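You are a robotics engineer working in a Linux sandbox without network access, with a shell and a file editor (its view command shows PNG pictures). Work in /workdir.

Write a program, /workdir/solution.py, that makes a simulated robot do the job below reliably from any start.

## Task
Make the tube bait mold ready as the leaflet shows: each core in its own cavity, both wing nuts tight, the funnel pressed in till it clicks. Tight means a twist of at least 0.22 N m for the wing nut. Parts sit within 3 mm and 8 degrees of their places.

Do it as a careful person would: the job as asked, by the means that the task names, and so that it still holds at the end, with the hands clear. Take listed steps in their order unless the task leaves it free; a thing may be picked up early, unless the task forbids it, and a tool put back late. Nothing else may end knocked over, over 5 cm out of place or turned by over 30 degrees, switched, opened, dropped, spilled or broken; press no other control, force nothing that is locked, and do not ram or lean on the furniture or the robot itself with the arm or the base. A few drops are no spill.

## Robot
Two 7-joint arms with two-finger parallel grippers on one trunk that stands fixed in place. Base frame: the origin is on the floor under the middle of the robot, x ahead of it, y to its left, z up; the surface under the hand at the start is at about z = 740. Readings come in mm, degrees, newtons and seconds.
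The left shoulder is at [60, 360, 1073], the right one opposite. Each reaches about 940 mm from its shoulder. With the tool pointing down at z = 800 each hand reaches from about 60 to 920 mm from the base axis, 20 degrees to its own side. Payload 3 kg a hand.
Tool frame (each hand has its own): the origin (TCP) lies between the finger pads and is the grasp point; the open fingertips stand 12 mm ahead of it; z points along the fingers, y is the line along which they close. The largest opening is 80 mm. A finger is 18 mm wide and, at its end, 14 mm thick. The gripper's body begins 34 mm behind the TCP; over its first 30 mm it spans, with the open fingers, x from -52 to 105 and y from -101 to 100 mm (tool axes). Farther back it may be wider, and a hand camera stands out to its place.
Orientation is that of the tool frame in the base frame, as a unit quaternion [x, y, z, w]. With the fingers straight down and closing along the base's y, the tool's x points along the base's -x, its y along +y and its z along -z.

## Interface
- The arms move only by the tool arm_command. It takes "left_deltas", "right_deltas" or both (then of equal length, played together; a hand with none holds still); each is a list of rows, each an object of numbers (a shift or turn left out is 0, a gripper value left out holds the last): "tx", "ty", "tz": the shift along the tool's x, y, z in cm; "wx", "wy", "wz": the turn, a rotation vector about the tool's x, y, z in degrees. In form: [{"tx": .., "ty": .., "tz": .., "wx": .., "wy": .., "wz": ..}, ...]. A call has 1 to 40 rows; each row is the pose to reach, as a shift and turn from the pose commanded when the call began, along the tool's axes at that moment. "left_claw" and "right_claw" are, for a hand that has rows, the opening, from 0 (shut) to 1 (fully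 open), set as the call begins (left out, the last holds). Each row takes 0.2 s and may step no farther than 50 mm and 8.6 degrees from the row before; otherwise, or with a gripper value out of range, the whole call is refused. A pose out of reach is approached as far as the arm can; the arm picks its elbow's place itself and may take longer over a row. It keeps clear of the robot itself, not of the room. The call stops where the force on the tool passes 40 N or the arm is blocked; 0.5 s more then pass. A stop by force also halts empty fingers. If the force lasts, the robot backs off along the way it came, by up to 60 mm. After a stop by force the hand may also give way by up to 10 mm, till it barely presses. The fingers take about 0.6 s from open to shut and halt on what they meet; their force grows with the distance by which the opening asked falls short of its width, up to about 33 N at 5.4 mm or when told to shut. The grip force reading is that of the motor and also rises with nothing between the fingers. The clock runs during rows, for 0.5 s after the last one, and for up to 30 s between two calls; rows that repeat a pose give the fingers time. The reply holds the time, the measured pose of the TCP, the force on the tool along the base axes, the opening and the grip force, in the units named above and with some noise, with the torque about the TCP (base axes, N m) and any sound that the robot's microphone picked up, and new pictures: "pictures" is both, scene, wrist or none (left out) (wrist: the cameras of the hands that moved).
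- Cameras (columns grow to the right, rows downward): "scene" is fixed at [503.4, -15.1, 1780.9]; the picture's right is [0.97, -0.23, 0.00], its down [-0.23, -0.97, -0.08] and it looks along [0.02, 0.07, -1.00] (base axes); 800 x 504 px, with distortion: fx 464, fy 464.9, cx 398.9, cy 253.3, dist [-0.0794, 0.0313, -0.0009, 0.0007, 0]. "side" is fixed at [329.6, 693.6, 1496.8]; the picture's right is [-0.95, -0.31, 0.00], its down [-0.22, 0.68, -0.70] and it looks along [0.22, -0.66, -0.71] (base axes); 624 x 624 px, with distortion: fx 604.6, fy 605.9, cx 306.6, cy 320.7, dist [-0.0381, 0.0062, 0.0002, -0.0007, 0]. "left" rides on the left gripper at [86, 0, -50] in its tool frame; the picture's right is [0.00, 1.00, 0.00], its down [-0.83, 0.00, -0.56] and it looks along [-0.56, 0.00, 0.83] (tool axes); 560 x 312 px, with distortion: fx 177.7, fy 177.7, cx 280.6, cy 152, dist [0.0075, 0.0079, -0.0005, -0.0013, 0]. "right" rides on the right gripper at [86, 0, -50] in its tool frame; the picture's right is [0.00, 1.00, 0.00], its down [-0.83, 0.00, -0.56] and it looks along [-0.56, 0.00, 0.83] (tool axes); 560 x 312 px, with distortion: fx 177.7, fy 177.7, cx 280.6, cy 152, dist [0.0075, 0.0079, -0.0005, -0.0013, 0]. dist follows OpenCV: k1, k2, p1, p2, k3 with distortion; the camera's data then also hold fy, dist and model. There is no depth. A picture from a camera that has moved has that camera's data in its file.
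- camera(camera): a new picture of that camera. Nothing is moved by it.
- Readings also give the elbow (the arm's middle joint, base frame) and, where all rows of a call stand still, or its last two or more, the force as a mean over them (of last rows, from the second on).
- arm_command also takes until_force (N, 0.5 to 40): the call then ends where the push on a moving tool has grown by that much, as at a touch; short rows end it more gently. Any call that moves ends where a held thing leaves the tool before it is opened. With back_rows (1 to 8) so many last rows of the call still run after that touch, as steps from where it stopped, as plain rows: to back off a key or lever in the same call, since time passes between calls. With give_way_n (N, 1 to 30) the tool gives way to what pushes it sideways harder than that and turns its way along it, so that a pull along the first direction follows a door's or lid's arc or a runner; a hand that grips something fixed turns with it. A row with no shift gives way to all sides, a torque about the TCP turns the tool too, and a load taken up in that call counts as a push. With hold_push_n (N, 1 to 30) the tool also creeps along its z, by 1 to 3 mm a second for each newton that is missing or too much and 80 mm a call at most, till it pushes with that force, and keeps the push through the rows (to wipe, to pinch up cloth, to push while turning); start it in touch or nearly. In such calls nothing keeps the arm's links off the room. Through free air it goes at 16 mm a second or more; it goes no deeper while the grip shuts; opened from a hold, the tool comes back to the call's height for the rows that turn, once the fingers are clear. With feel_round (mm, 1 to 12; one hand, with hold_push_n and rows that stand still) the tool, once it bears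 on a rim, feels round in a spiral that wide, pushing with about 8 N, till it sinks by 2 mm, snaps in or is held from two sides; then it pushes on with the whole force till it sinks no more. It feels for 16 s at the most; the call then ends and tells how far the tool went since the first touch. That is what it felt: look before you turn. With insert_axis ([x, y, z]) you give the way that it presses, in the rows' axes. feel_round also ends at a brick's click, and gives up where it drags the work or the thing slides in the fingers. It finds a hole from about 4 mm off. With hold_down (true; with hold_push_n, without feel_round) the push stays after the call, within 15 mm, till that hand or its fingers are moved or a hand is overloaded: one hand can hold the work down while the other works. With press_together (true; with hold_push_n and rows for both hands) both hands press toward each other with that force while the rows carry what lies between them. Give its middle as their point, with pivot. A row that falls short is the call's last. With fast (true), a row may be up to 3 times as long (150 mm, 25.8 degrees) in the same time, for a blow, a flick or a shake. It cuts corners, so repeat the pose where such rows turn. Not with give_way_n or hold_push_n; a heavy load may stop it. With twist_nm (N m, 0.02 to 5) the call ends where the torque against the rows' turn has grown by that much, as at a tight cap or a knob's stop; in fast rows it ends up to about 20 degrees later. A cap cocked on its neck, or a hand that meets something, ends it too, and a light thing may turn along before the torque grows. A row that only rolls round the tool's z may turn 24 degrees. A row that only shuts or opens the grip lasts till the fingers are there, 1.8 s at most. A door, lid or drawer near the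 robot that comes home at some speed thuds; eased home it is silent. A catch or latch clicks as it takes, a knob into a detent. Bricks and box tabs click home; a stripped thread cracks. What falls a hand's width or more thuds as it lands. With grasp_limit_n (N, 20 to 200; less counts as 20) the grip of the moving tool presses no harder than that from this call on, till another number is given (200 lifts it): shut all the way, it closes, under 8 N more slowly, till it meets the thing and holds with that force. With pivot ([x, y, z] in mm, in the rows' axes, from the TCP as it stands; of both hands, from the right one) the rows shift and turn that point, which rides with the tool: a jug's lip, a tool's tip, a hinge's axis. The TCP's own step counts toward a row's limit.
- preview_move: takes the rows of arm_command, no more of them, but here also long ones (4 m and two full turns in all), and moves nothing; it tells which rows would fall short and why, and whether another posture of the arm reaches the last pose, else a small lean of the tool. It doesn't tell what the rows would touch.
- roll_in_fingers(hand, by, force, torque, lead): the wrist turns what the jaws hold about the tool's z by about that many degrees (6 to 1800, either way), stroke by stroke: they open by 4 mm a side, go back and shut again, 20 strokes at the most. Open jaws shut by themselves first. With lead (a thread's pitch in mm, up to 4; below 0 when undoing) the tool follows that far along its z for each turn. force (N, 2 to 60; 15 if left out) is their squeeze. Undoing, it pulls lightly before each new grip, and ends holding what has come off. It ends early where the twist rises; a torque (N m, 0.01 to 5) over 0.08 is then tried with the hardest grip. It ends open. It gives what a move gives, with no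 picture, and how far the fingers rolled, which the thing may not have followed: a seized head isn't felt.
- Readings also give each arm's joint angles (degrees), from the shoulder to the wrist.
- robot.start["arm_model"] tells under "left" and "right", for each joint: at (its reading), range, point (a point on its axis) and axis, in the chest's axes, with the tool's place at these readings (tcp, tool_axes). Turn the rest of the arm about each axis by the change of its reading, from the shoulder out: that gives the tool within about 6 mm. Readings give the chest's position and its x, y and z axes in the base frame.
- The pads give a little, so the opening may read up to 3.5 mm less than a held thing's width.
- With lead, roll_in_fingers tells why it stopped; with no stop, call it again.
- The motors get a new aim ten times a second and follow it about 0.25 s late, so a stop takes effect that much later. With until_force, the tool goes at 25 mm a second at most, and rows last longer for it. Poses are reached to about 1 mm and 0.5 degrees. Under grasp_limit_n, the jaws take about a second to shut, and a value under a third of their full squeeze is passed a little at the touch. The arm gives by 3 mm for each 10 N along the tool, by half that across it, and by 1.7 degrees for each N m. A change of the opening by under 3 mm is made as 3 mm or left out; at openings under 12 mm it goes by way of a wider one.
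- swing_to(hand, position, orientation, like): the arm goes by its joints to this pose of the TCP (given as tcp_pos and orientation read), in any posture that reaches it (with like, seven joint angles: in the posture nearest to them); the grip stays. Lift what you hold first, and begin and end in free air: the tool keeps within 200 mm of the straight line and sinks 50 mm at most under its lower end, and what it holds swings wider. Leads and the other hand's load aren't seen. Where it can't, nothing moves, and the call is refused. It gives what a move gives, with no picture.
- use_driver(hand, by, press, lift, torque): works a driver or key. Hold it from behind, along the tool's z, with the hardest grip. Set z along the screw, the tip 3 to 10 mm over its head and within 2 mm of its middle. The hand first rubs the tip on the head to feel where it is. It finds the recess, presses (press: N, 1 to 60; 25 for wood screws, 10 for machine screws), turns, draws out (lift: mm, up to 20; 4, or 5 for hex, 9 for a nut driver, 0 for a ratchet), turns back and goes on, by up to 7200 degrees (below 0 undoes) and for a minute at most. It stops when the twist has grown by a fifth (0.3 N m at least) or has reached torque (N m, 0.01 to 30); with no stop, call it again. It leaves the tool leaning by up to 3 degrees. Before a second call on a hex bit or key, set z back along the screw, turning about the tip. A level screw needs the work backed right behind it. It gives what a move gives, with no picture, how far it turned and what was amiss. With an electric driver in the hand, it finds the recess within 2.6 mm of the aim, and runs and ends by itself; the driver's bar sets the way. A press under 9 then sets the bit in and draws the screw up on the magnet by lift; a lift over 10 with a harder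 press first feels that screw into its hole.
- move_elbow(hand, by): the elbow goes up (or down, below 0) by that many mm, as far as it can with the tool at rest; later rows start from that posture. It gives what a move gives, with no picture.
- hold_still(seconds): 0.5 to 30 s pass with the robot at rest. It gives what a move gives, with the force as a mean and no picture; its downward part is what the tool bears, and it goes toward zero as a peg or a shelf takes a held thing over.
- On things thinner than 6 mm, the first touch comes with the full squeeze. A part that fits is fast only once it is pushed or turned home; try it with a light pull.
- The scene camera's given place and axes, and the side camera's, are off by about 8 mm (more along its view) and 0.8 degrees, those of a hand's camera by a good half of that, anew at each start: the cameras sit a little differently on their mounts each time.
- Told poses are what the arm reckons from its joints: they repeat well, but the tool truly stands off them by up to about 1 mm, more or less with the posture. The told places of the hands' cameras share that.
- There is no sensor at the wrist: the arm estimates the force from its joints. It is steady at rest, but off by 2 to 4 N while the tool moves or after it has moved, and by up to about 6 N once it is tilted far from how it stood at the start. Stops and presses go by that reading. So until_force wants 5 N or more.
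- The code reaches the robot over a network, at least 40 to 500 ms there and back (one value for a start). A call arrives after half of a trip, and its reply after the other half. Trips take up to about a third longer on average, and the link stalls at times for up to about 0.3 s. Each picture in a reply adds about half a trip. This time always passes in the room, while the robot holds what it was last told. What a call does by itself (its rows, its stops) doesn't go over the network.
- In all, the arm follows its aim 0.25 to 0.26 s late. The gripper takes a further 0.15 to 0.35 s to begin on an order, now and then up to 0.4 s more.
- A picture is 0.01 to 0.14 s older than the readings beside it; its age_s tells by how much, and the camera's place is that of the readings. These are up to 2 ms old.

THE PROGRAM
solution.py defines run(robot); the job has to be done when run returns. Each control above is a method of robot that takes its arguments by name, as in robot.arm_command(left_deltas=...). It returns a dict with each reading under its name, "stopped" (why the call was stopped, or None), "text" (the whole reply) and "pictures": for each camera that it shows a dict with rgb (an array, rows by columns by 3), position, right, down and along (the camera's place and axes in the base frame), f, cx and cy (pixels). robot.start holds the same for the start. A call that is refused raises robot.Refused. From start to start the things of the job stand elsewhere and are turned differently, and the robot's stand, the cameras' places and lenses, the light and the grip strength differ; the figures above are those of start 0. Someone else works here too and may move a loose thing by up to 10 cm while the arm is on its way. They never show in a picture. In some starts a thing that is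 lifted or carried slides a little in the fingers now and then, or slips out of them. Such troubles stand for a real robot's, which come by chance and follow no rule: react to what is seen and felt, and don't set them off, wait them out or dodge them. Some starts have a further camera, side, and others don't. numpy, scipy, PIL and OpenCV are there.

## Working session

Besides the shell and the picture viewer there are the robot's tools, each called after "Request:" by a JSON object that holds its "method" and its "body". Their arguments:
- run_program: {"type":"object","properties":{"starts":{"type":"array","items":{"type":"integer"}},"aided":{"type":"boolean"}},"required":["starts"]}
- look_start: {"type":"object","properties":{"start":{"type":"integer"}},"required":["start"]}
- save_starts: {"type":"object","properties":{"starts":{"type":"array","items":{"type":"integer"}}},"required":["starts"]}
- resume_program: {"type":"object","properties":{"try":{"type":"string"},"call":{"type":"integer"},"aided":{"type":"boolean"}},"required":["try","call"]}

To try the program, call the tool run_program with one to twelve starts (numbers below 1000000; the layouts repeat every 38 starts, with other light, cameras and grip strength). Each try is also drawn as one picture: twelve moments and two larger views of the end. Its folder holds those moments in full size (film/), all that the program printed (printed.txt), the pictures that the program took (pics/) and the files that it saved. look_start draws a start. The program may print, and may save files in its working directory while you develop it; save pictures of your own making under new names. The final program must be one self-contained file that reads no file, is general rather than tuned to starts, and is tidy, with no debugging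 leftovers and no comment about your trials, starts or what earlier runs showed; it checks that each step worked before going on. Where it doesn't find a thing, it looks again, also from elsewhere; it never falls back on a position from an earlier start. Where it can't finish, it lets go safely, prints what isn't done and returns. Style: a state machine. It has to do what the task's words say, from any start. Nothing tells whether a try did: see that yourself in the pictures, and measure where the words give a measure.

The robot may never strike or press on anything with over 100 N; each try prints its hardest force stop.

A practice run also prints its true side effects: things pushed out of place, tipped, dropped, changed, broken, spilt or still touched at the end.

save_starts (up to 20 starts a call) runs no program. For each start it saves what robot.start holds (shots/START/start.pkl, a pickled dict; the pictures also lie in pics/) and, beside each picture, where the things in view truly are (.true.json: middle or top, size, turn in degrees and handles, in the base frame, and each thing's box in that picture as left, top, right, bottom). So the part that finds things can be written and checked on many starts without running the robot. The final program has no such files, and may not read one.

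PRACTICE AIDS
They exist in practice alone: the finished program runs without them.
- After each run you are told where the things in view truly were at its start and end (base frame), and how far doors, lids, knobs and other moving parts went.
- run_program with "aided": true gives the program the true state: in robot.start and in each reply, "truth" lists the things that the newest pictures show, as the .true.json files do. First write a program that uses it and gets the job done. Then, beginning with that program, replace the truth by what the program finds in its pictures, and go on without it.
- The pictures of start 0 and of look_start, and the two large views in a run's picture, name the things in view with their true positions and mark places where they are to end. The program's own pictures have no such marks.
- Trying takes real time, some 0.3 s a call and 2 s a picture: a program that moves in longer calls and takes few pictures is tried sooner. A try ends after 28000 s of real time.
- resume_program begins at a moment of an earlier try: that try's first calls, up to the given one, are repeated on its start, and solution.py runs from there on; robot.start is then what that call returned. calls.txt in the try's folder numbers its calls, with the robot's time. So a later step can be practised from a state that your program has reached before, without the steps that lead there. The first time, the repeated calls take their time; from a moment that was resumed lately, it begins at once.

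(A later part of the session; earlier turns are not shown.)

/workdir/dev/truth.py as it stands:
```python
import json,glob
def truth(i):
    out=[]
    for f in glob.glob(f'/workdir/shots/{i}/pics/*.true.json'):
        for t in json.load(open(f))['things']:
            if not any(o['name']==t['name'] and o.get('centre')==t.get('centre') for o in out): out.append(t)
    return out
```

View /workdir/view/a.png

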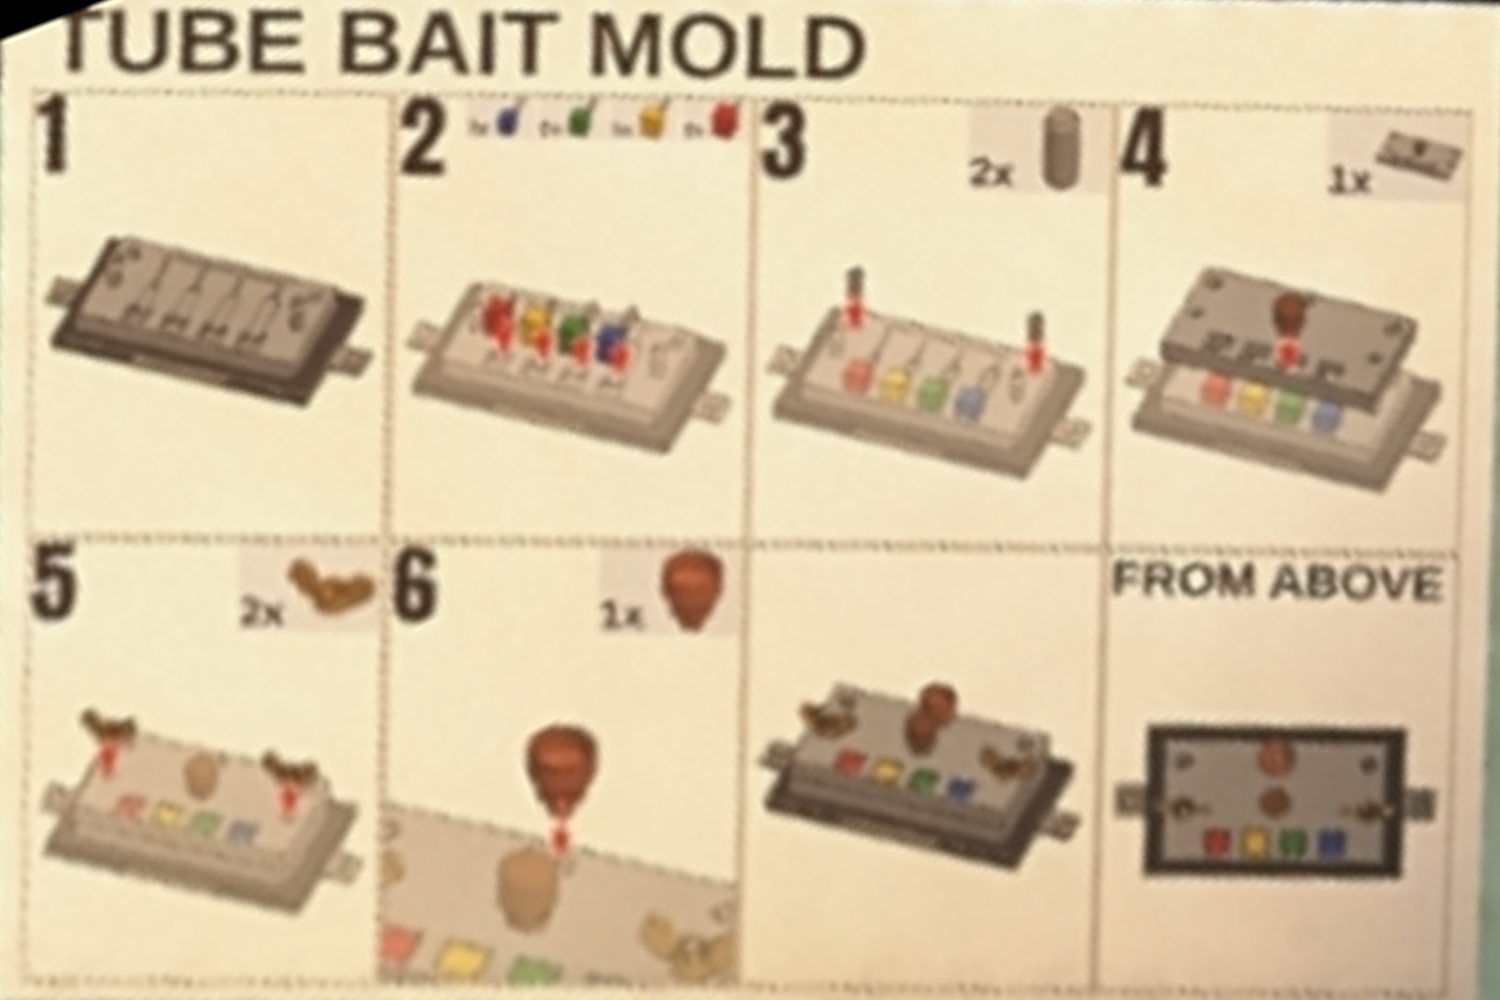

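```bash
cd /workdir; cat > dev/base0.py <<'E'
import math, pickle
import numpy as np, cv2
from scipy.spatial.transform import Rotation as Rot

def pose(p, R):
    T = np.eye(4); T[:3,:3] = R; T[:3,3] = p; return T
def Rz(d): return Rot.from_euler('z', d, degrees=True).as_matrix()
def Ry(d): return Rot.from_euler('y', d, degrees=True).as_matrix()
def Rx(d): return Rot.from_euler('x', d, degrees=True).as_matrix()
DOWN = np.diag([-1., 1., -1.])
def down(yaw=0, pitch=0, roll=0): return Rz(yaw) @ DOWN @ Ry(pitch) @ Rx(roll)

class X:
    def __init__(s, robot):
        s.r = robot; s.last = robot.start; s.log = []
    def T(s, h):
        return pose(s.last[h+'_tcp_pos'], Rot.from_quat(s.last[h+'_orientation']).as_matrix())
    def took(s, r, show=True):
        s.last = r
        if show: print('  ', ' | '.join(l for l in r['text'].split('\n') if not l.startswith(('chest',s.other)) and 'elbow' not in l))
        return r
    def rows(s, h, G, mm=45, deg=8):
        D = np.linalg.inv(s.T(h)) @ G
        rv = Rot.from_matrix(D[:3,:3]).as_rotvec(degrees=True)
        n = max(1, math.ceil(np.linalg.norm(D[:3,3])/mm), math.ceil(np.linalg.norm(rv)/deg))
        return [dict(zip(('tx','ty','tz','wx','wy','wz'), map(float,[*(D[:3,3]*k/n/10), *(rv*k/n)]))) for k in range(1,n+1)]
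    def go(s, h, p, R, claw=None, mm=45, deg=8, still=0, show=True, **kw):
        s.other = 'left' if h=='right' else 'right'
        while True:
            rows = s.rows(h, pose(p,R), mm, deg)
            more = len(rows)+still > 40
            a = {h+'_deltas': (rows+[rows[-1]]*still)[:40]}
            if claw is not None: a[h+'_claw'] = claw
            r = s.took(s.r.arm_command(**a, **kw), show)
            if not more or r['stopped']: return r
    def pic(s, c, tag=''):
        r = s.r.camera(camera=c)
        s.log.append(dict(tag=tag, cam=c, pic=r['pictures'][c], truth=r.get('truth'), read={k:v for k,v in (r if c+'_tcp_pos' in r else s.last).items() if k not in('pictures','truth')}))
        pickle.dump(s.log, open('log.pkl','wb'))
        return r
E
cat dev/base0.py - > solution.py <<'E'
def run(robot):
    x = X(robot)
    print(robot.start['truth'])
    T = robot.start['truth']
    T = T['things'] if isinstance(T,dict) else T
    rack = [t for t in T if t['name']=='pin rack'][0]['centre']
    m = np.array([rack[0]-65, rack[1]+260])
    x.go('right',[450,-400,1050],down())
    x.go('left',[m[0]+80,m[1],900],down(0,-30)); r=x.pic('left'); print(r['text'], list(r))
    x.go('left',[m[0]+50,m[1],850],down(0,-30)); x.pic('left')
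    x.go('left',[m[0]+50,m[1],850],down(0,30)); x.pic('left')
    x.go('left',[m[0],m[1],830],down(0,0)); x.pic('left')
    x.go('left',[m[0]+30,m[1],820],down(0,0)); x.pic('left')
    x.go('left',[m[0]+30,m[1],820],down(-90,0)); x.pic('left')
    x.go('left',[m[0]+30,m[1],950],down(0,0)); x.pic('left')
    for n in ('sprue funnel','wing nut','dowel pin','upper mold half','mold core'):
        c = [t for t in T if t['name']==n][-1]['centre']
        x.go('left',[c[0],c[1],880],down(0,0),show=False)
        x.go('left',[c[0]+20,c[1],c[2]+45],down(0,0)); x.pic('left',n)
        x.go('left',[c[0],c[1]+20,c[2]+45],down(90,0)); x.pic('left',n)
        x.go('left',[c[0],c[1],880],down(0,0),show=False)
E
```

```text
(no output)
```

Request:
{"method": "run_program", "body": {"starts": [0], "aided": true}}

```text
start 0: the program ran to its end; ended at 68 s after 45 calls; force stops 0; side effects: none; picture: runs/004_start0/film.png
truly, at the start (base frame, mm): mold core middle [747.0, 138.0, 751.0], turned -3.0 degrees; mold core middle [671.0, 266.0, 751.0], turned -146.0 degrees; mold core middle [715.0, 84.0, 751.0], turned -67.0 degrees; mold core middle [676.0, 356.0, 751.0], turned 18.0 degrees; dowel pin middle [579.0, -48.0, 753.0], turned -130.0 degrees; dowel pin middle [356.0, -71.0, 753.0], turned -152.0 degrees; upper mold half middle [489.0, -163.0, 763.0], turned -174.0 degrees; wing nut middle [753.0, -128.0, 748.0], turned -39.0 degrees; wing nut middle [505.0, -6.0, 748.0], turned -158.0 degrees; sprue funnel middle [403.0, 118.0, 751.0], turned -116.0 degrees; pin rack middle [665.0, -130.0, 748.0], turned -90.0 degrees
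truly, at the end (base frame, mm): mold core middle [747.0, 138.0, 751.0], turned -3.0 degrees; mold core middle [671.0, 266.0, 751.0], turned -146.0 degrees; mold core middle [715.0, 84.0, 751.0], turned -67.0 degrees; mold core middle [676.0, 356.0, 751.0], turned 18.0 degrees; dowel pin middle [579.0, -48.0, 753.0], turned -130.0 degrees; dowel pin middle [356.0, -71.0, 753.0], turned -152.0 degrees; upper mold half middle [489.0, -163.0, 763.0], turned -174.0 degrees; wing nut middle [753.0, -128.0, 748.0], turned -39.0 degrees; wing nut middle [505.0, -6.0, 748.0], turned -158.0 degrees; sprue funnel middle [403.0, 118.0, 751.0], turned -116.0 degrees; mold leaflet middle [902.0, 141.0, 873.0], turned -83.0 degrees
[505.2, 14.6, 793.4] | left_orientation: [0.708, -0.706, 0.002, -0.002] | left_wrist_force: [0.4, 0.0, -0.6] | left_wrist_torque: [0.17, 0.04, -0.12] | left_grip_width: 80.0 | left_grasp_force: 0.0 | left_joint angles: [58.3, 31.7, -19.0, 122.9, 20.7, 28.2, 113.8] | left joints allow a turn about the tool's z of: [360.0, -30.0]
   clock: 40.7 | left_tcp_pos: [375.5, -71.7, 798.2] | left_orientation: [0.0, 1.0, -0.003, -0.004] | left_wrist_force: [-0.2, 0.8, -0.4] | left_wrist_torque: [0.01, -0.03, 0.01] | left_grip_width: 80.0 | left_grasp_force: 0.1 | left_joint angles: [58.2, 26.1, -3.9, 129.5, 5.2, 24.5, 49.9] | left joints allow a turn about the tool's z of: [300.0, -110.0]
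   clock: 44.3 | left_tcp_pos: [355.9, -50.6, 798.1] | left_orientation: [-0.707, 0.707, 0.001, 0.001] | left_wrist_force: [-0.7, 0.4, -0.3] | left_wrist_torque: [0.15, -0.14, 0.0] | left_grip_width: 80.0 | left_grasp_force: 0.0 | left_joint angles: [93.1, 29.0, -34.6, 133.1, 36.8, 27.2, 118.3] | left joints allow a turn about the tool's z of: [360.0, -20.0]
   clock: 50.3 | left_tcp_pos: [510.0, -163.2, 808.4] | left_orientation: [-0.002, 1.0, -0.002, -0.001] | left_wrist_force: [-0.5, 0.5, -1.0] | left_wrist_torque: [-0.05, -0.04, -0.03] | left_grip_width: 80.0 | left_grasp_force: 0.0 | left_joint angles: [69.1, 47.6, -23.3, 91.7, 24.5, 45.6, 35.5] | left joints allow a turn about the tool's z of: [280.0, -100.0]
   clock: 53.8 | left_tcp_pos: [489.4, -142.2, 807.8] | left_orientation: [0.708, -0.706, 0.002, -0.002] | left_wrist_force: [-0.1, -0.7, -1.1] | left_wrist_torque: [0.05, -0.22, -0.12] | left_grip_width: 80.0 | left_grasp_force: 0.1 | left_joint angles: [83.6, 49.1, -38.4, 98.8, 40.0, 46.5, 116.3] | left joints allow a turn about the tool's z of: [360.0, -10.0]
   clock: 61.6 | left_tcp_pos: [695.2, 357.3, 796.4] | left_orientation: [0.0, 1.0, 0.003, 0.001] | left_wrist_force: [-0.7, -0.5, -0.4] | left_wrist_torque: [0.12, -0.24, -0.12] | left_grip_width: 80.0 | left_grasp_force: 0.0 | left_joint angles: [29.2, 43.7, -30.4, 105.4, 32.5, 39.9, -19.8] | left joints allow a turn about the tool's z of: [240.0, -150.0]
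   clock: 65.0 | left_tcp_pos: [676.5, 376.2, 795.3] | left_orientation: [0.709, -0.705, 0.001, -0.001] | left_wrist_force: [0.0, -0.7, -0.1] | left_wrist_torque: [0.21, -0.11, -0.02] | left_grip_width: 80.0 | left_grasp_force: 0.1 | left_joint angles: [40.5, 48.1, -44.0, 108.4, 48.1, 43.9, 59.3] | left joints allow a turn about the tool's z of: [330.0, -70.0]
```

```bash
cd /workdir/runs/004_start0; ls . pics film; head -c 5000 printed.txt | tail -c 3000; cat calls.txt | head -8; python3 - <<'E'
import pickle,cv2,numpy as np
L=pickle.load(open('log.pkl','rb'))
ims=[cv2.resize(l['pic']['rgb'][:,:,::-1],None,fx=1.5,fy=1.5,interpolation=cv2.INTER_CUBIC) for l in L]
cv2.imwrite('/workdir/view/a.png',np.vstack([np.hstack(ims[j:j+2]) for j in (0,2,4)]))
cv2.imwrite('/workdir/view/b.png',np.vstack([np.hstack(ims[j:j+2]) for j in (7,9,11)]))
cv2.imwrite('/workdir/view/c.png',np.vstack([np.hstack(ims[j:j+2]) for j in (13,15)]))
E
```

```text
.:
calls.txt
film
film.png
log.pkl
pics
printed.txt
solution.py

film:
00_0s.png
01_5s.png
02_11s.png
03_18s.png
04_25s.png
05_31s.png
06_38s.png
07_44s.png
08_50s.png
09_57s.png
10_65s.png
11_68s.png

pics:
000_left.json
000_left.png
000_right.json
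000_right.png
000_scene.json
000_scene.png
000_side.json
000_side.png
003_left.json
003_left.png
006_left.json
006_left.png
008_left.json
008_left.png
010_left.json
010_left.png
013_left.json
013_left.png
015_left.json
015_left.png
018_left.json
018_left.png
021_left.json
021_left.png
024_left.json
024_left.png
029_left.json
029_left.png
031_left.json
031_left.png
036_left.json
036_left.png
039_left.json
039_left.png
044_left.json
044_left.png
046_left.json
046_left.png
051_left.json
051_left.png
054_left.json
054_left.png
001, 0.258] | left_wrist_force: [0.4, -1.9, 1.2] | left_wrist_torque: [0.2, 0.02, 0.03] | left_grip_width: 80.0 | left_grasp_force: 0.0 | left_joint angles: [23.2, 25.8, -5.8, 118.6, -43.2, 9.8, 59.5] | left joints allow a turn about the tool's z of: [280.0, -140.0]
taken ['stopped', 'text', 'taken', 'truth', 'pictures']
   clock: 5.3 | left_tcp_pos: [650.6, 129.3, 848.4] | left_orientation: [-0.002, 0.966, 0.0, 0.26] | left_wrist_force: [1.8, -1.5, 0.2] | left_wrist_torque: [0.2, 0.02, 0.04] | left_grip_width: 80.0 | left_grasp_force: 0.1 | left_joint angles: [34.2, 30.5, -17.9, 121.3, -52.8, 1.7, 73.5] | left joints allow a turn about the tool's z of: [300.0, -140.0]
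   clock: 8.1 | left_tcp_pos: [649.7, 130.4, 850.5] | left_orientation: [0.001, 0.965, -0.001, -0.26] | left_wrist_force: [-1.1, 0.6, -2.2] | left_wrist_torque: [-0.09, -0.03, 0.03] | left_grip_width: 80.0 | left_grasp_force: 0.0 | left_joint angles: [2.9, 50.4, 21.8, 76.4, -6.0, 84.1, 23.5] | left joints allow a turn about the tool's z of: [250.0, -110.0]
   clock: 9.9 | left_tcp_pos: [600.0, 130.2, 830.0] | left_orientation: [-0.001, 1.0, 0.002, 0.003] | left_wrist_force: [0.8, 0.2, -1.5] | left_wrist_torque: [0.04, -0.05, -0.18] | left_grip_width: 80.0 | left_grasp_force: 0.0 | left_joint angles: [4.5, 29.3, 18.2, 119.0, -16.5, 33.8, 34.4] | left joints allow a turn about the tool's z of: [270.0, -130.0]
   clock: 11.2 | left_tcp_pos: [629.8, 129.3, 819.5] | left_orientation: [0.0, 1.0, -0.002, -0.004] | left_wrist_force: [-0.6, 0.2, -1.3] | left_wrist_torque: [-0.06, -0.02, -0.01] | left_grip_width: 80.0 | left_grasp_force: 0.0 | left_joint angles: [4.5, 34.3, 17.8, 111.8, -16.1, 36.6, 32.4] | left joints allow a turn about the tool's z of: [270.0, -130.0]
   clock: 14.6 | left_tcp_pos: [630.2, 130.8, 820.7] | left_orientation: [0.71, 0.705, 0.002, 0.001] | left_wrist_force: [-0.3, 0.9, -0.6] | left_wrist_torque: [-0.15, -0.05, -0.1] | left_grip_width: 80.0 | left_grasp_force: 0.1 | left_joint angles: [-11.0, 38.7, 33.9, 111.2, -33.1, 39.9, -47.2] | left joints allow a turn about the tool's z of: [180.0, -220.0]
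   clock: 18.0 | left_tcp_pos: [629.6, 130.4, 949.0] | left_orientation: [-0.005, 1.0, -0.002, -0.001] | left_wrist_force: [-0.9, 0.5, -2.3] | left_wrist_torque: [0.01, -0.19, 0.03] | left_grip_width: 80.0 | left_grasp_force: 0.0 | left_joint angles: [-0.8, 20.8, 24.3, 111.5, -10.8, 49.9, 29.6] | left joints allow a turn about the tool's z of: [260.0, -90.0]
   clock: 21.4 | left_tcp_pos: [422.2, 116.6, 796.0] | left_orientation: [0.0, 1.0, 0.002, -0.003] | left_wrist_force: [-0.7, 0.6, -0.3] | left_wrist_torque: [0.03, -0.11, 0.09] | left_grip_width: 80.0 | left_grasp_force: 0.0 | left_joint angles: [5.8, 18.6, 23.3, 147.2, -24.7, 17.6, 51.8] | left joints allow a turn about the tool's z of: [290.0, -130.0]
   clock: 24.9 | left_tcp_pos: [403.6, 138.3, 796.0] | left_orientation: [-0.707, 0.707, -0.003, -0.001] | left_wrist_force: [1.0, 0.2, -0.4] | left_wrist_torque: [1 1.9 s arm_command
2 3.8 s arm_command
3 4.0 s camera
4 5.3 s arm_command
5 5.5 s camera
6 8.1 s arm_command
7 8.3 s camera
8 9.9 s arm_command
```

View /workdir/view/a.png

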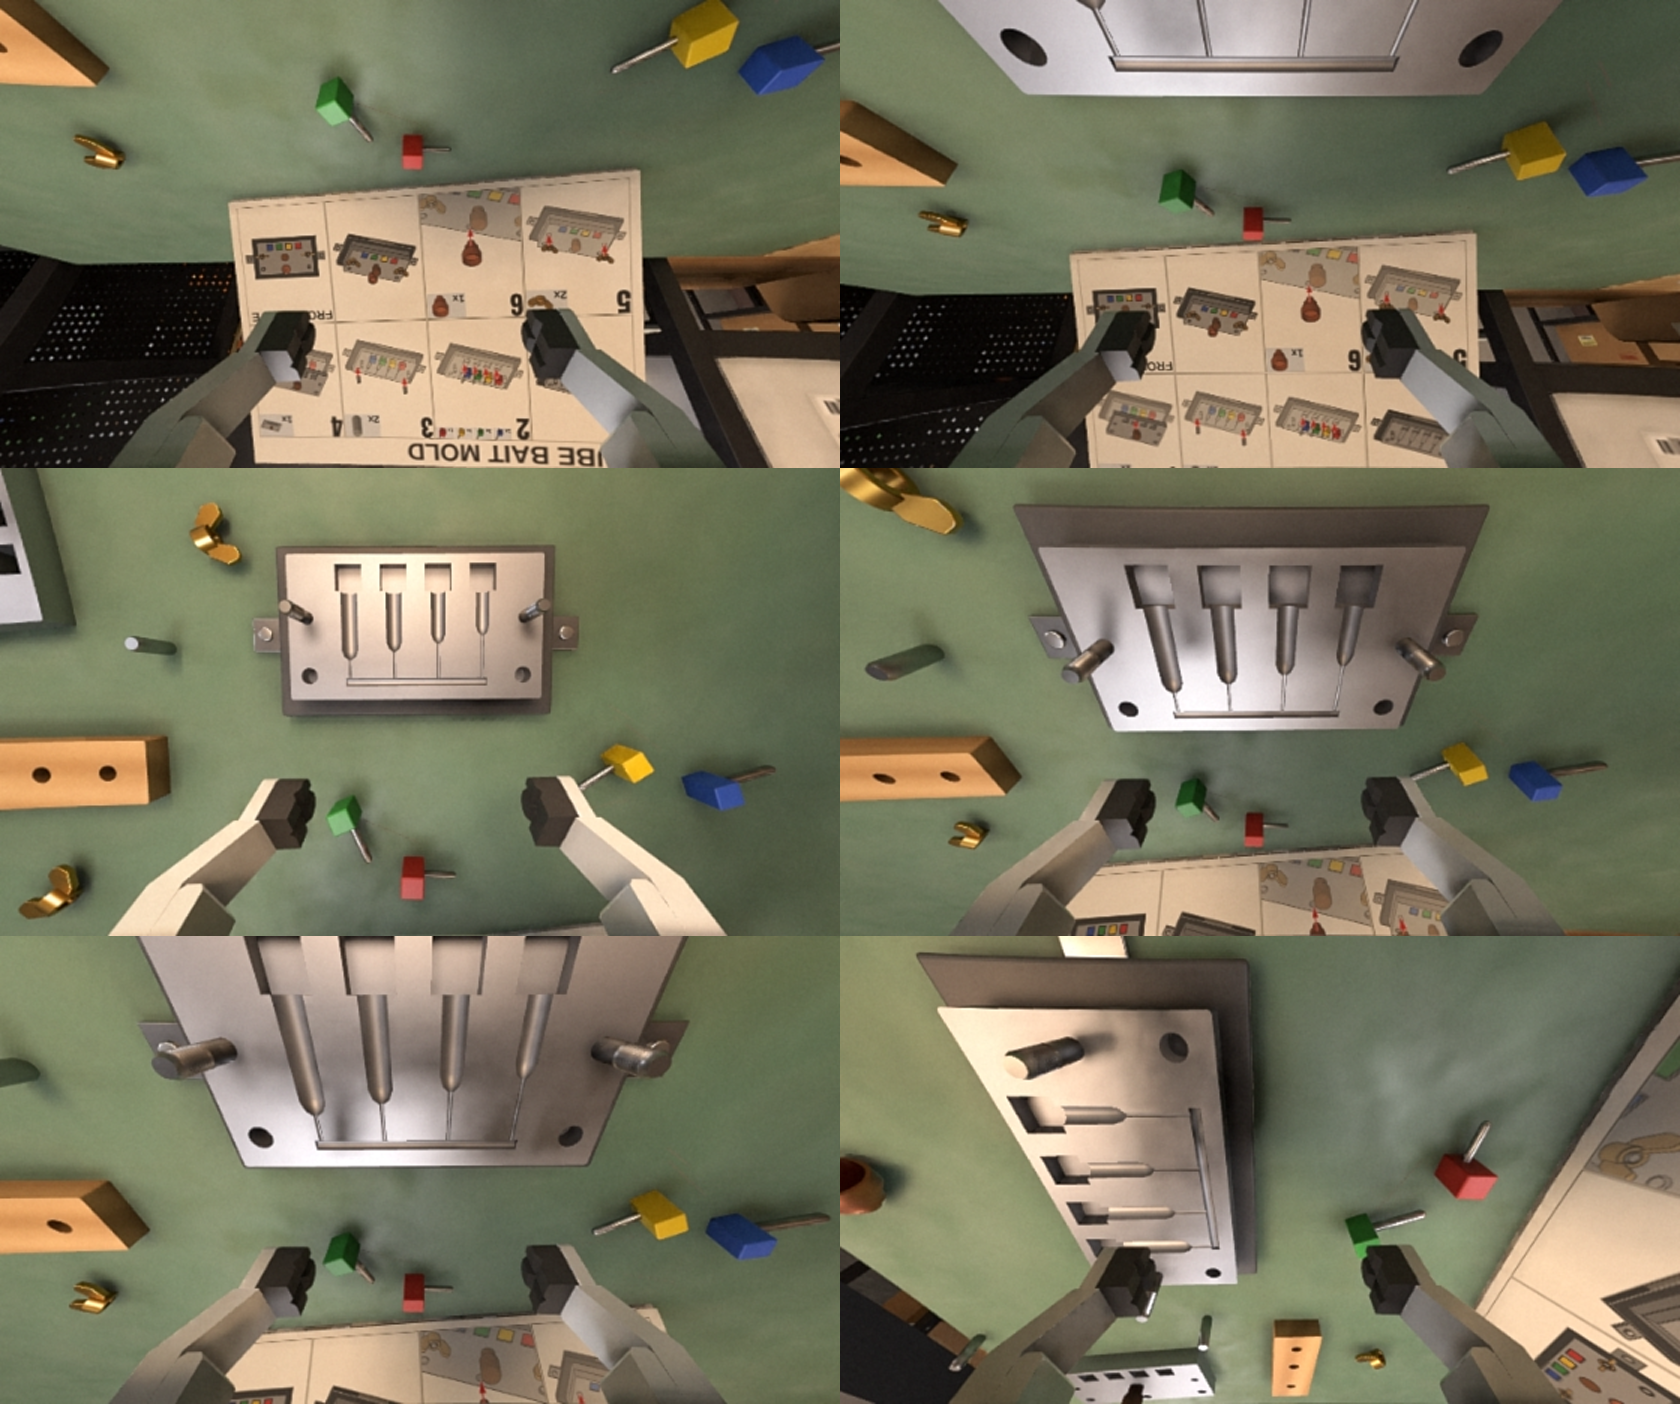

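View /workdir/view/b.png

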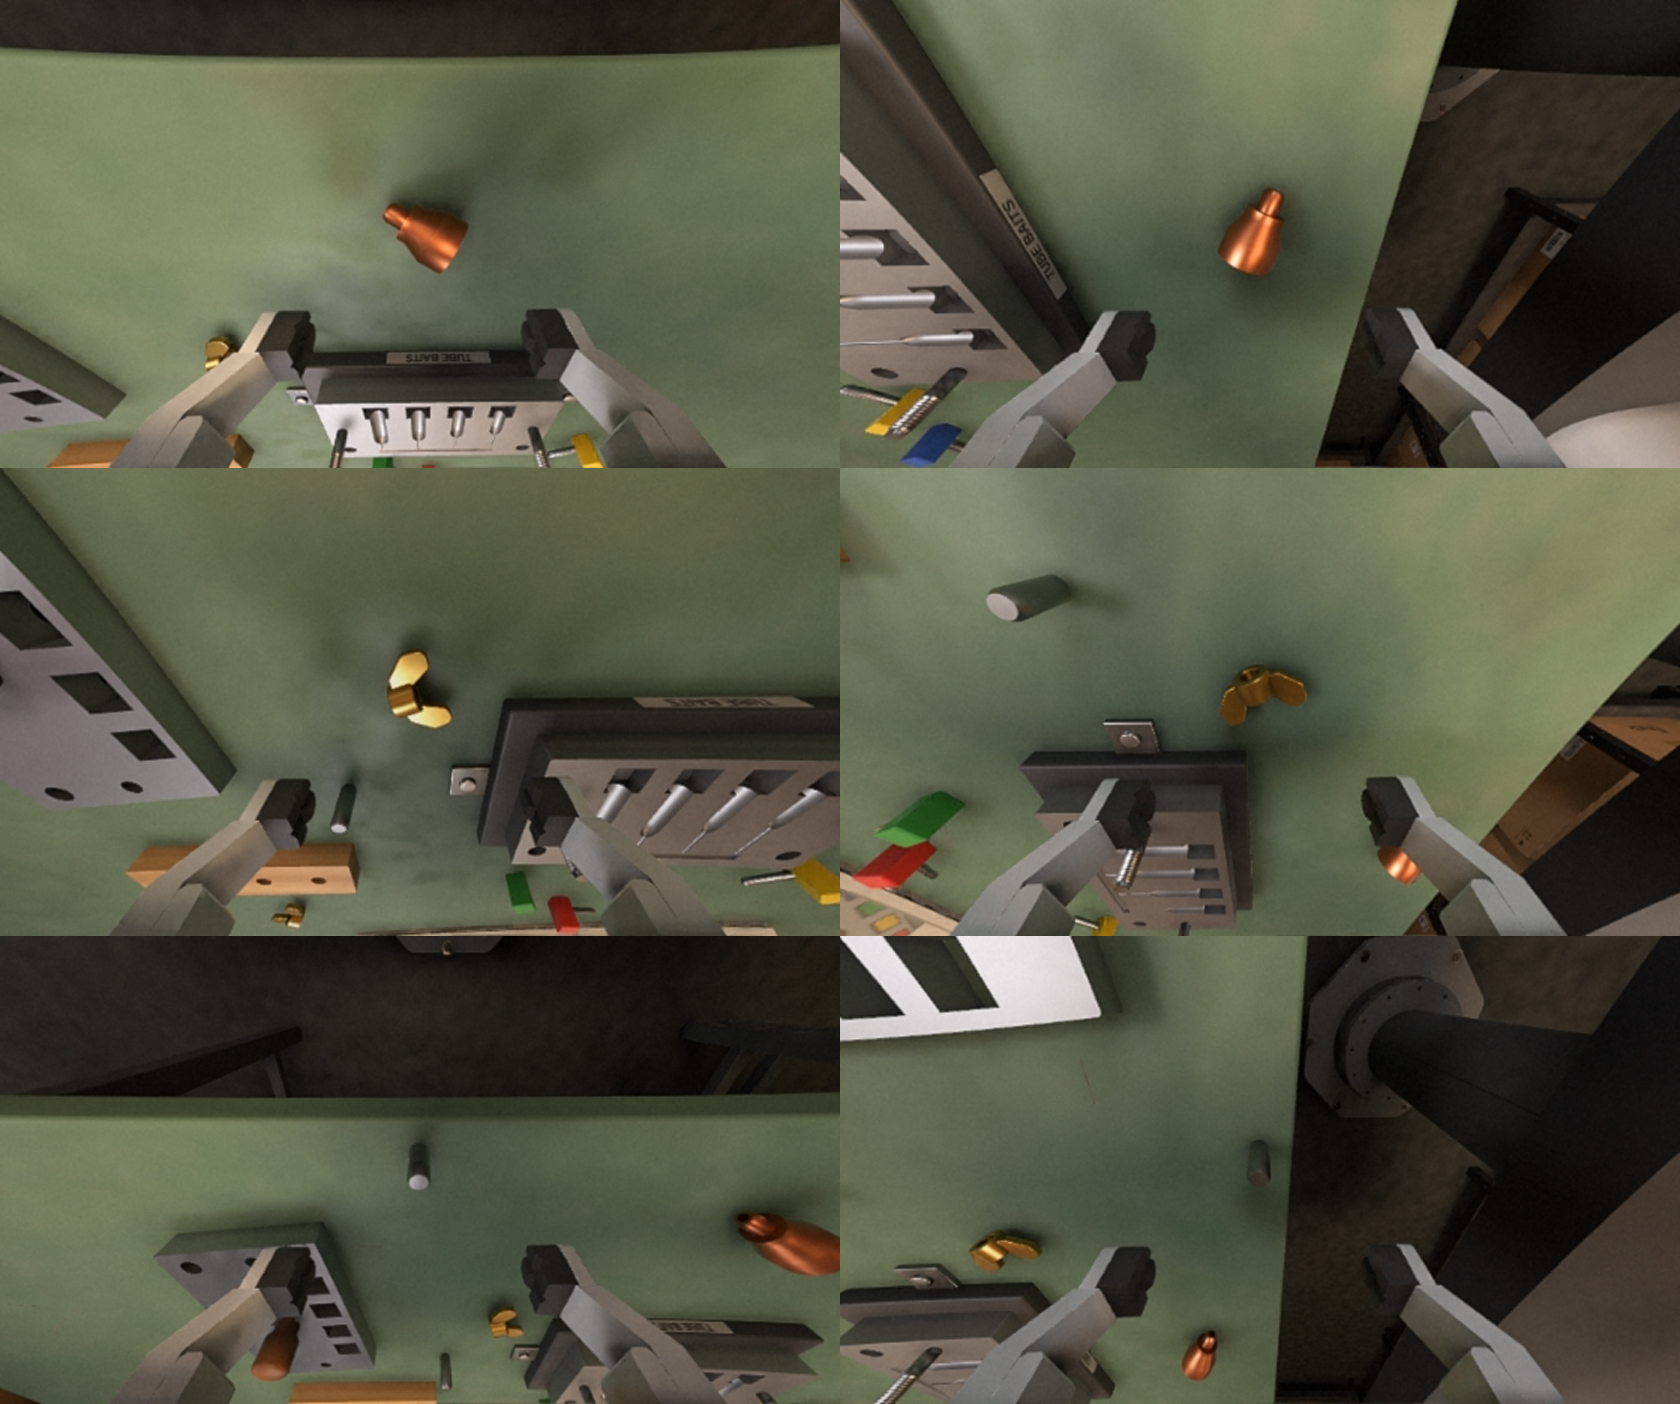

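View /workdir/view/c.png

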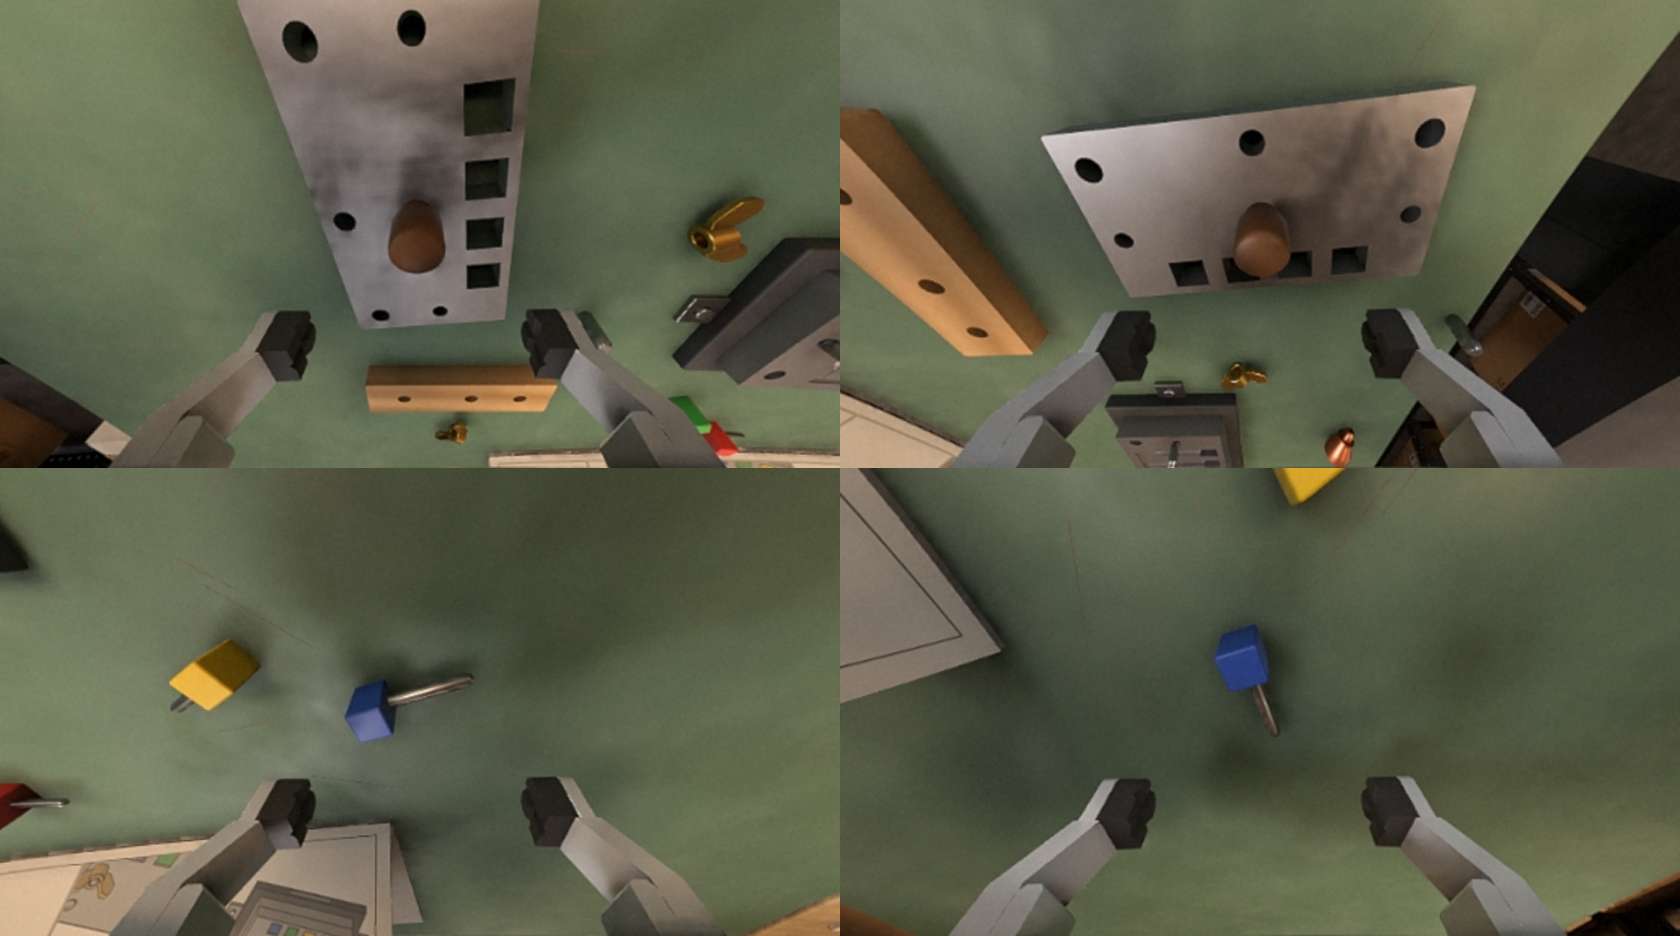

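```bash
cd /workdir; cat > dev/cam0.py <<'E'
import numpy as np,cv2
def proj(p,P):
    P=np.asarray(P,float)
    R=np.array([p['right'],p['down'],p['along']])
    c=(P-p['position'])@R.T
    x=c[...,0]/c[...,2]; y=c[...,1]/c[...,2]
    k1,k2,p1,p2,k3=p['dist']; r2=x*x+y*y
    g=1+r2*(k1+r2*(k2+r2*k3))
    u=x*g+2*p1*x*y+p2*(r2+2*x*x); v=y*g+p1*(r2+2*y*y)+2*p2*x*y
    return np.stack([u*p['f']+p['cx'],v*p['fy']+p['cy']],-1)
def ortho(p,cx,cy,z,w,h,res,interp=cv2.INTER_CUBIC):
    # image: up=+x, left=+y
    j,i=np.meshgrid(np.arange(int(w/res)),np.arange(int(h/res)))
    P=np.stack([cx+h/2-i*res,cy+w/2-j*res,np.full(i.shape,z)],-1)
    uv=proj(p,P).astype(np.float32)
    return cv2.remap(p['rgb'],uv[...,0],uv[...,1],interp)
E
python3 - <<'E'
import sys; sys.path.insert(0,'/workdir/dev')
from truth import truth
from cam0 import *
import pickle
ims=[]
for i in range(38):
    T=truth(i); s=pickle.load(open(f'/workdir/shots/{i}/start.pkl','rb'))
    im=ortho(s['pictures']['scene'],630,0,750,1200,800,4,cv2.INTER_LINEAR)[:,:,::-1].copy()
    cv2.putText(im,str(i),(5,20),0,0.6,(0,255,255),2)
    ims.append(im)
    print(i,[t['centre'][:2] for t in T if t['name']=='pin rack'],[(t['centre'][:2],t['yaw']) for t in T if 'leaf' in t['name']],end='; ')
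while len(ims)<42: ims.append(np.zeros_like(ims[0]))
cv2.imwrite('/workdir/view/a.png',np.vstack([np.hstack(ims[j:j+6]) for j in range(0,42,6)]))
E
```

```text
0 [[665.0, -130.0]] []; 1 [] []; 2 [[765.0, -230.0]] [([928.0, 138.0], -92.0)]; 3 [[715.0, -330.0]] []; 4 [[815.0, -280.0]] []; 5 [[715.0, -180.0]] []; 6 [[665.0, -230.0]] []; 7 [[715.0, -280.0]] []; 8 [[715.0, -280.0]] [([956.0, -73.0], -89.0)]; 9 [[815.0, -330.0]] []; 10 [[765.0, -130.0]] []; 11 [[815.0, -280.0]] []; 12 [[715.0, -230.0]] [([925.0, 81.0], -97.0)]; 13 [[765.0, -280.0]] []; 14 [[715.0, -230.0]] []; 15 [[765.0, -280.0]] []; 16 [[665.0, -280.0]] [([876.0, 88.0], -99.0)]; 17 [[765.0, -280.0]] []; 18 [[715.0, -280.0]] [([946.0, -32.0], -89.0)]; 19 [[865.0, -230.0]] []; 20 [[815.0, -330.0]] []; 21 [[715.0, -280.0]] []; 22 [] []; 23 [[765.0, -280.0]] []; 24 [[715.0, -230.0]] []; 25 [[715.0, -280.0]] []; 26 [[815.0, -230.0]] []; 27 [[765.0, -180.0]] []; 28 [[715.0, -230.0]] []; 29 [[765.0, -280.0]] []; 30 [[715.0, -180.0]] []; 31 [[715.0, -280.0]] [([937.0, -38.0], -92.0)]; 32 [[765.0, -180.0]] []; 33 [[665.0, -180.0]] [([890.0, 130.0], -86.0)]; 34 [[815.0, -330.0]] []; 35 [[815.0, -180.0]] []; 36 [] []; 37 [[765.0, -230.0]] []; 
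```

View /workdir/view/a.png

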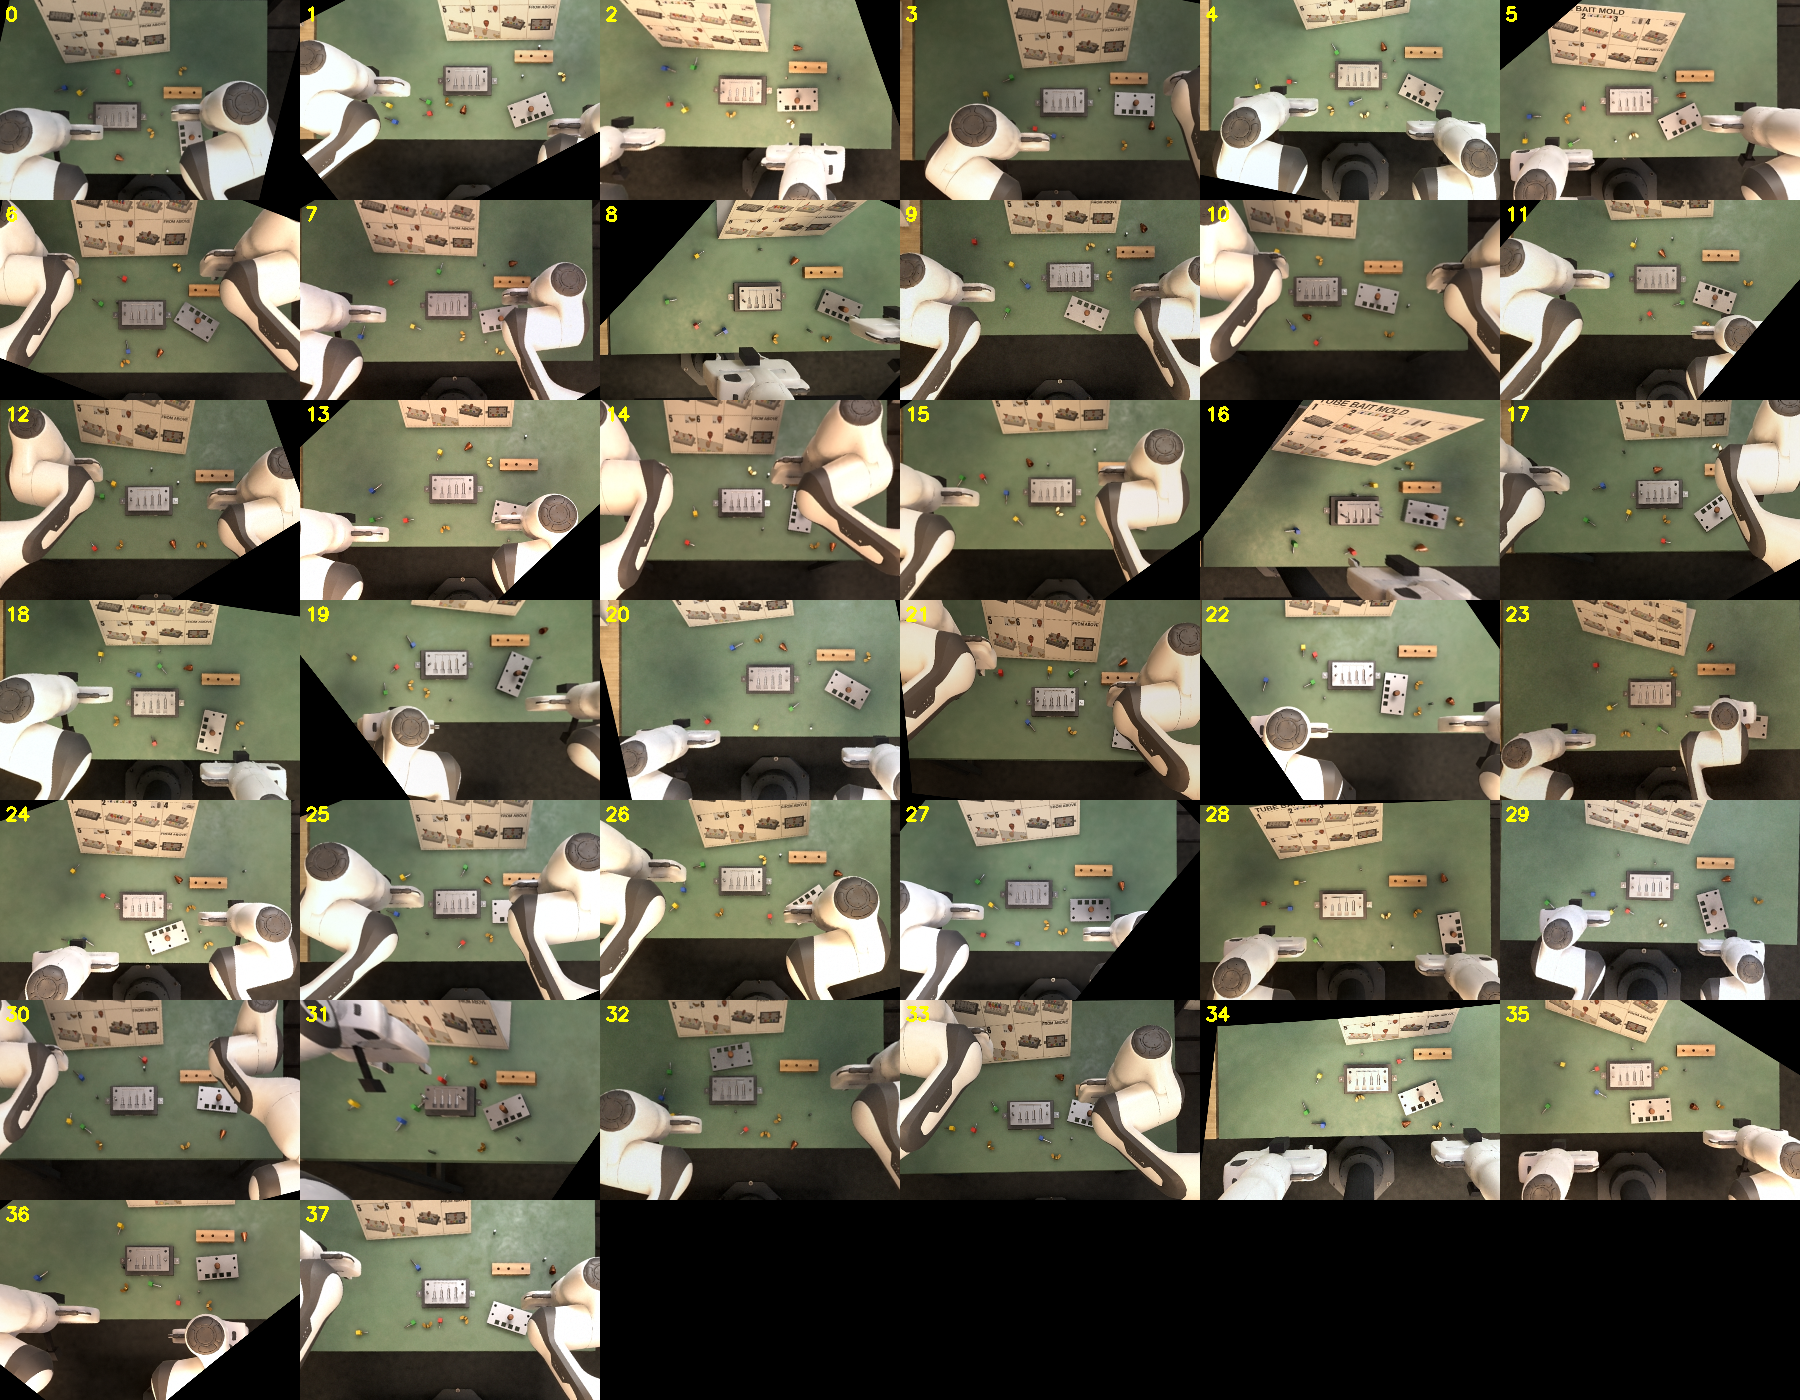

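```bash
cd /workdir; python3 - <<'E'
import sys; sys.path.insert(0,'/workdir/dev')
from truth import truth
from cam0 import *
import pickle
ims=[];cs=[]
for i in range(38):
    T=truth(i); s=pickle.load(open(f'/workdir/shots/{i}/start.pkl','rb'))
    r=[t['centre'][:2] for t in T if t['name']=='pin rack']
    r=r[0] if r else {1:[815,-330],22:[815,-230],36:[865,-280]}[i]
    im=ortho(s['pictures']['scene'],r[0]-95,r[1]+260,770,240,140,1)[:,:,::-1].copy()
    cv2.putText(im,str(i),(5,20),0,0.6,(0,255,255),2)
    row=[]
    for t in sorted([t for t in T if t['name']=='mold core'],key=lambda t:t['size'][1]):
        row.append(ortho(s['pictures']['scene'],t['centre'][0],t['centre'][1],755,60,60,1)[:,:,::-1])
    ims.append(np.vstack([im,np.hstack(row)]))
while len(ims)<42: ims.append(np.zeros_like(ims[0]))
cv2.imwrite('/workdir/view/a.png',np.vstack([np.hstack(ims[j:j+7]) for j in range(0,42,7)]))
E
```

```text
(no output)
```

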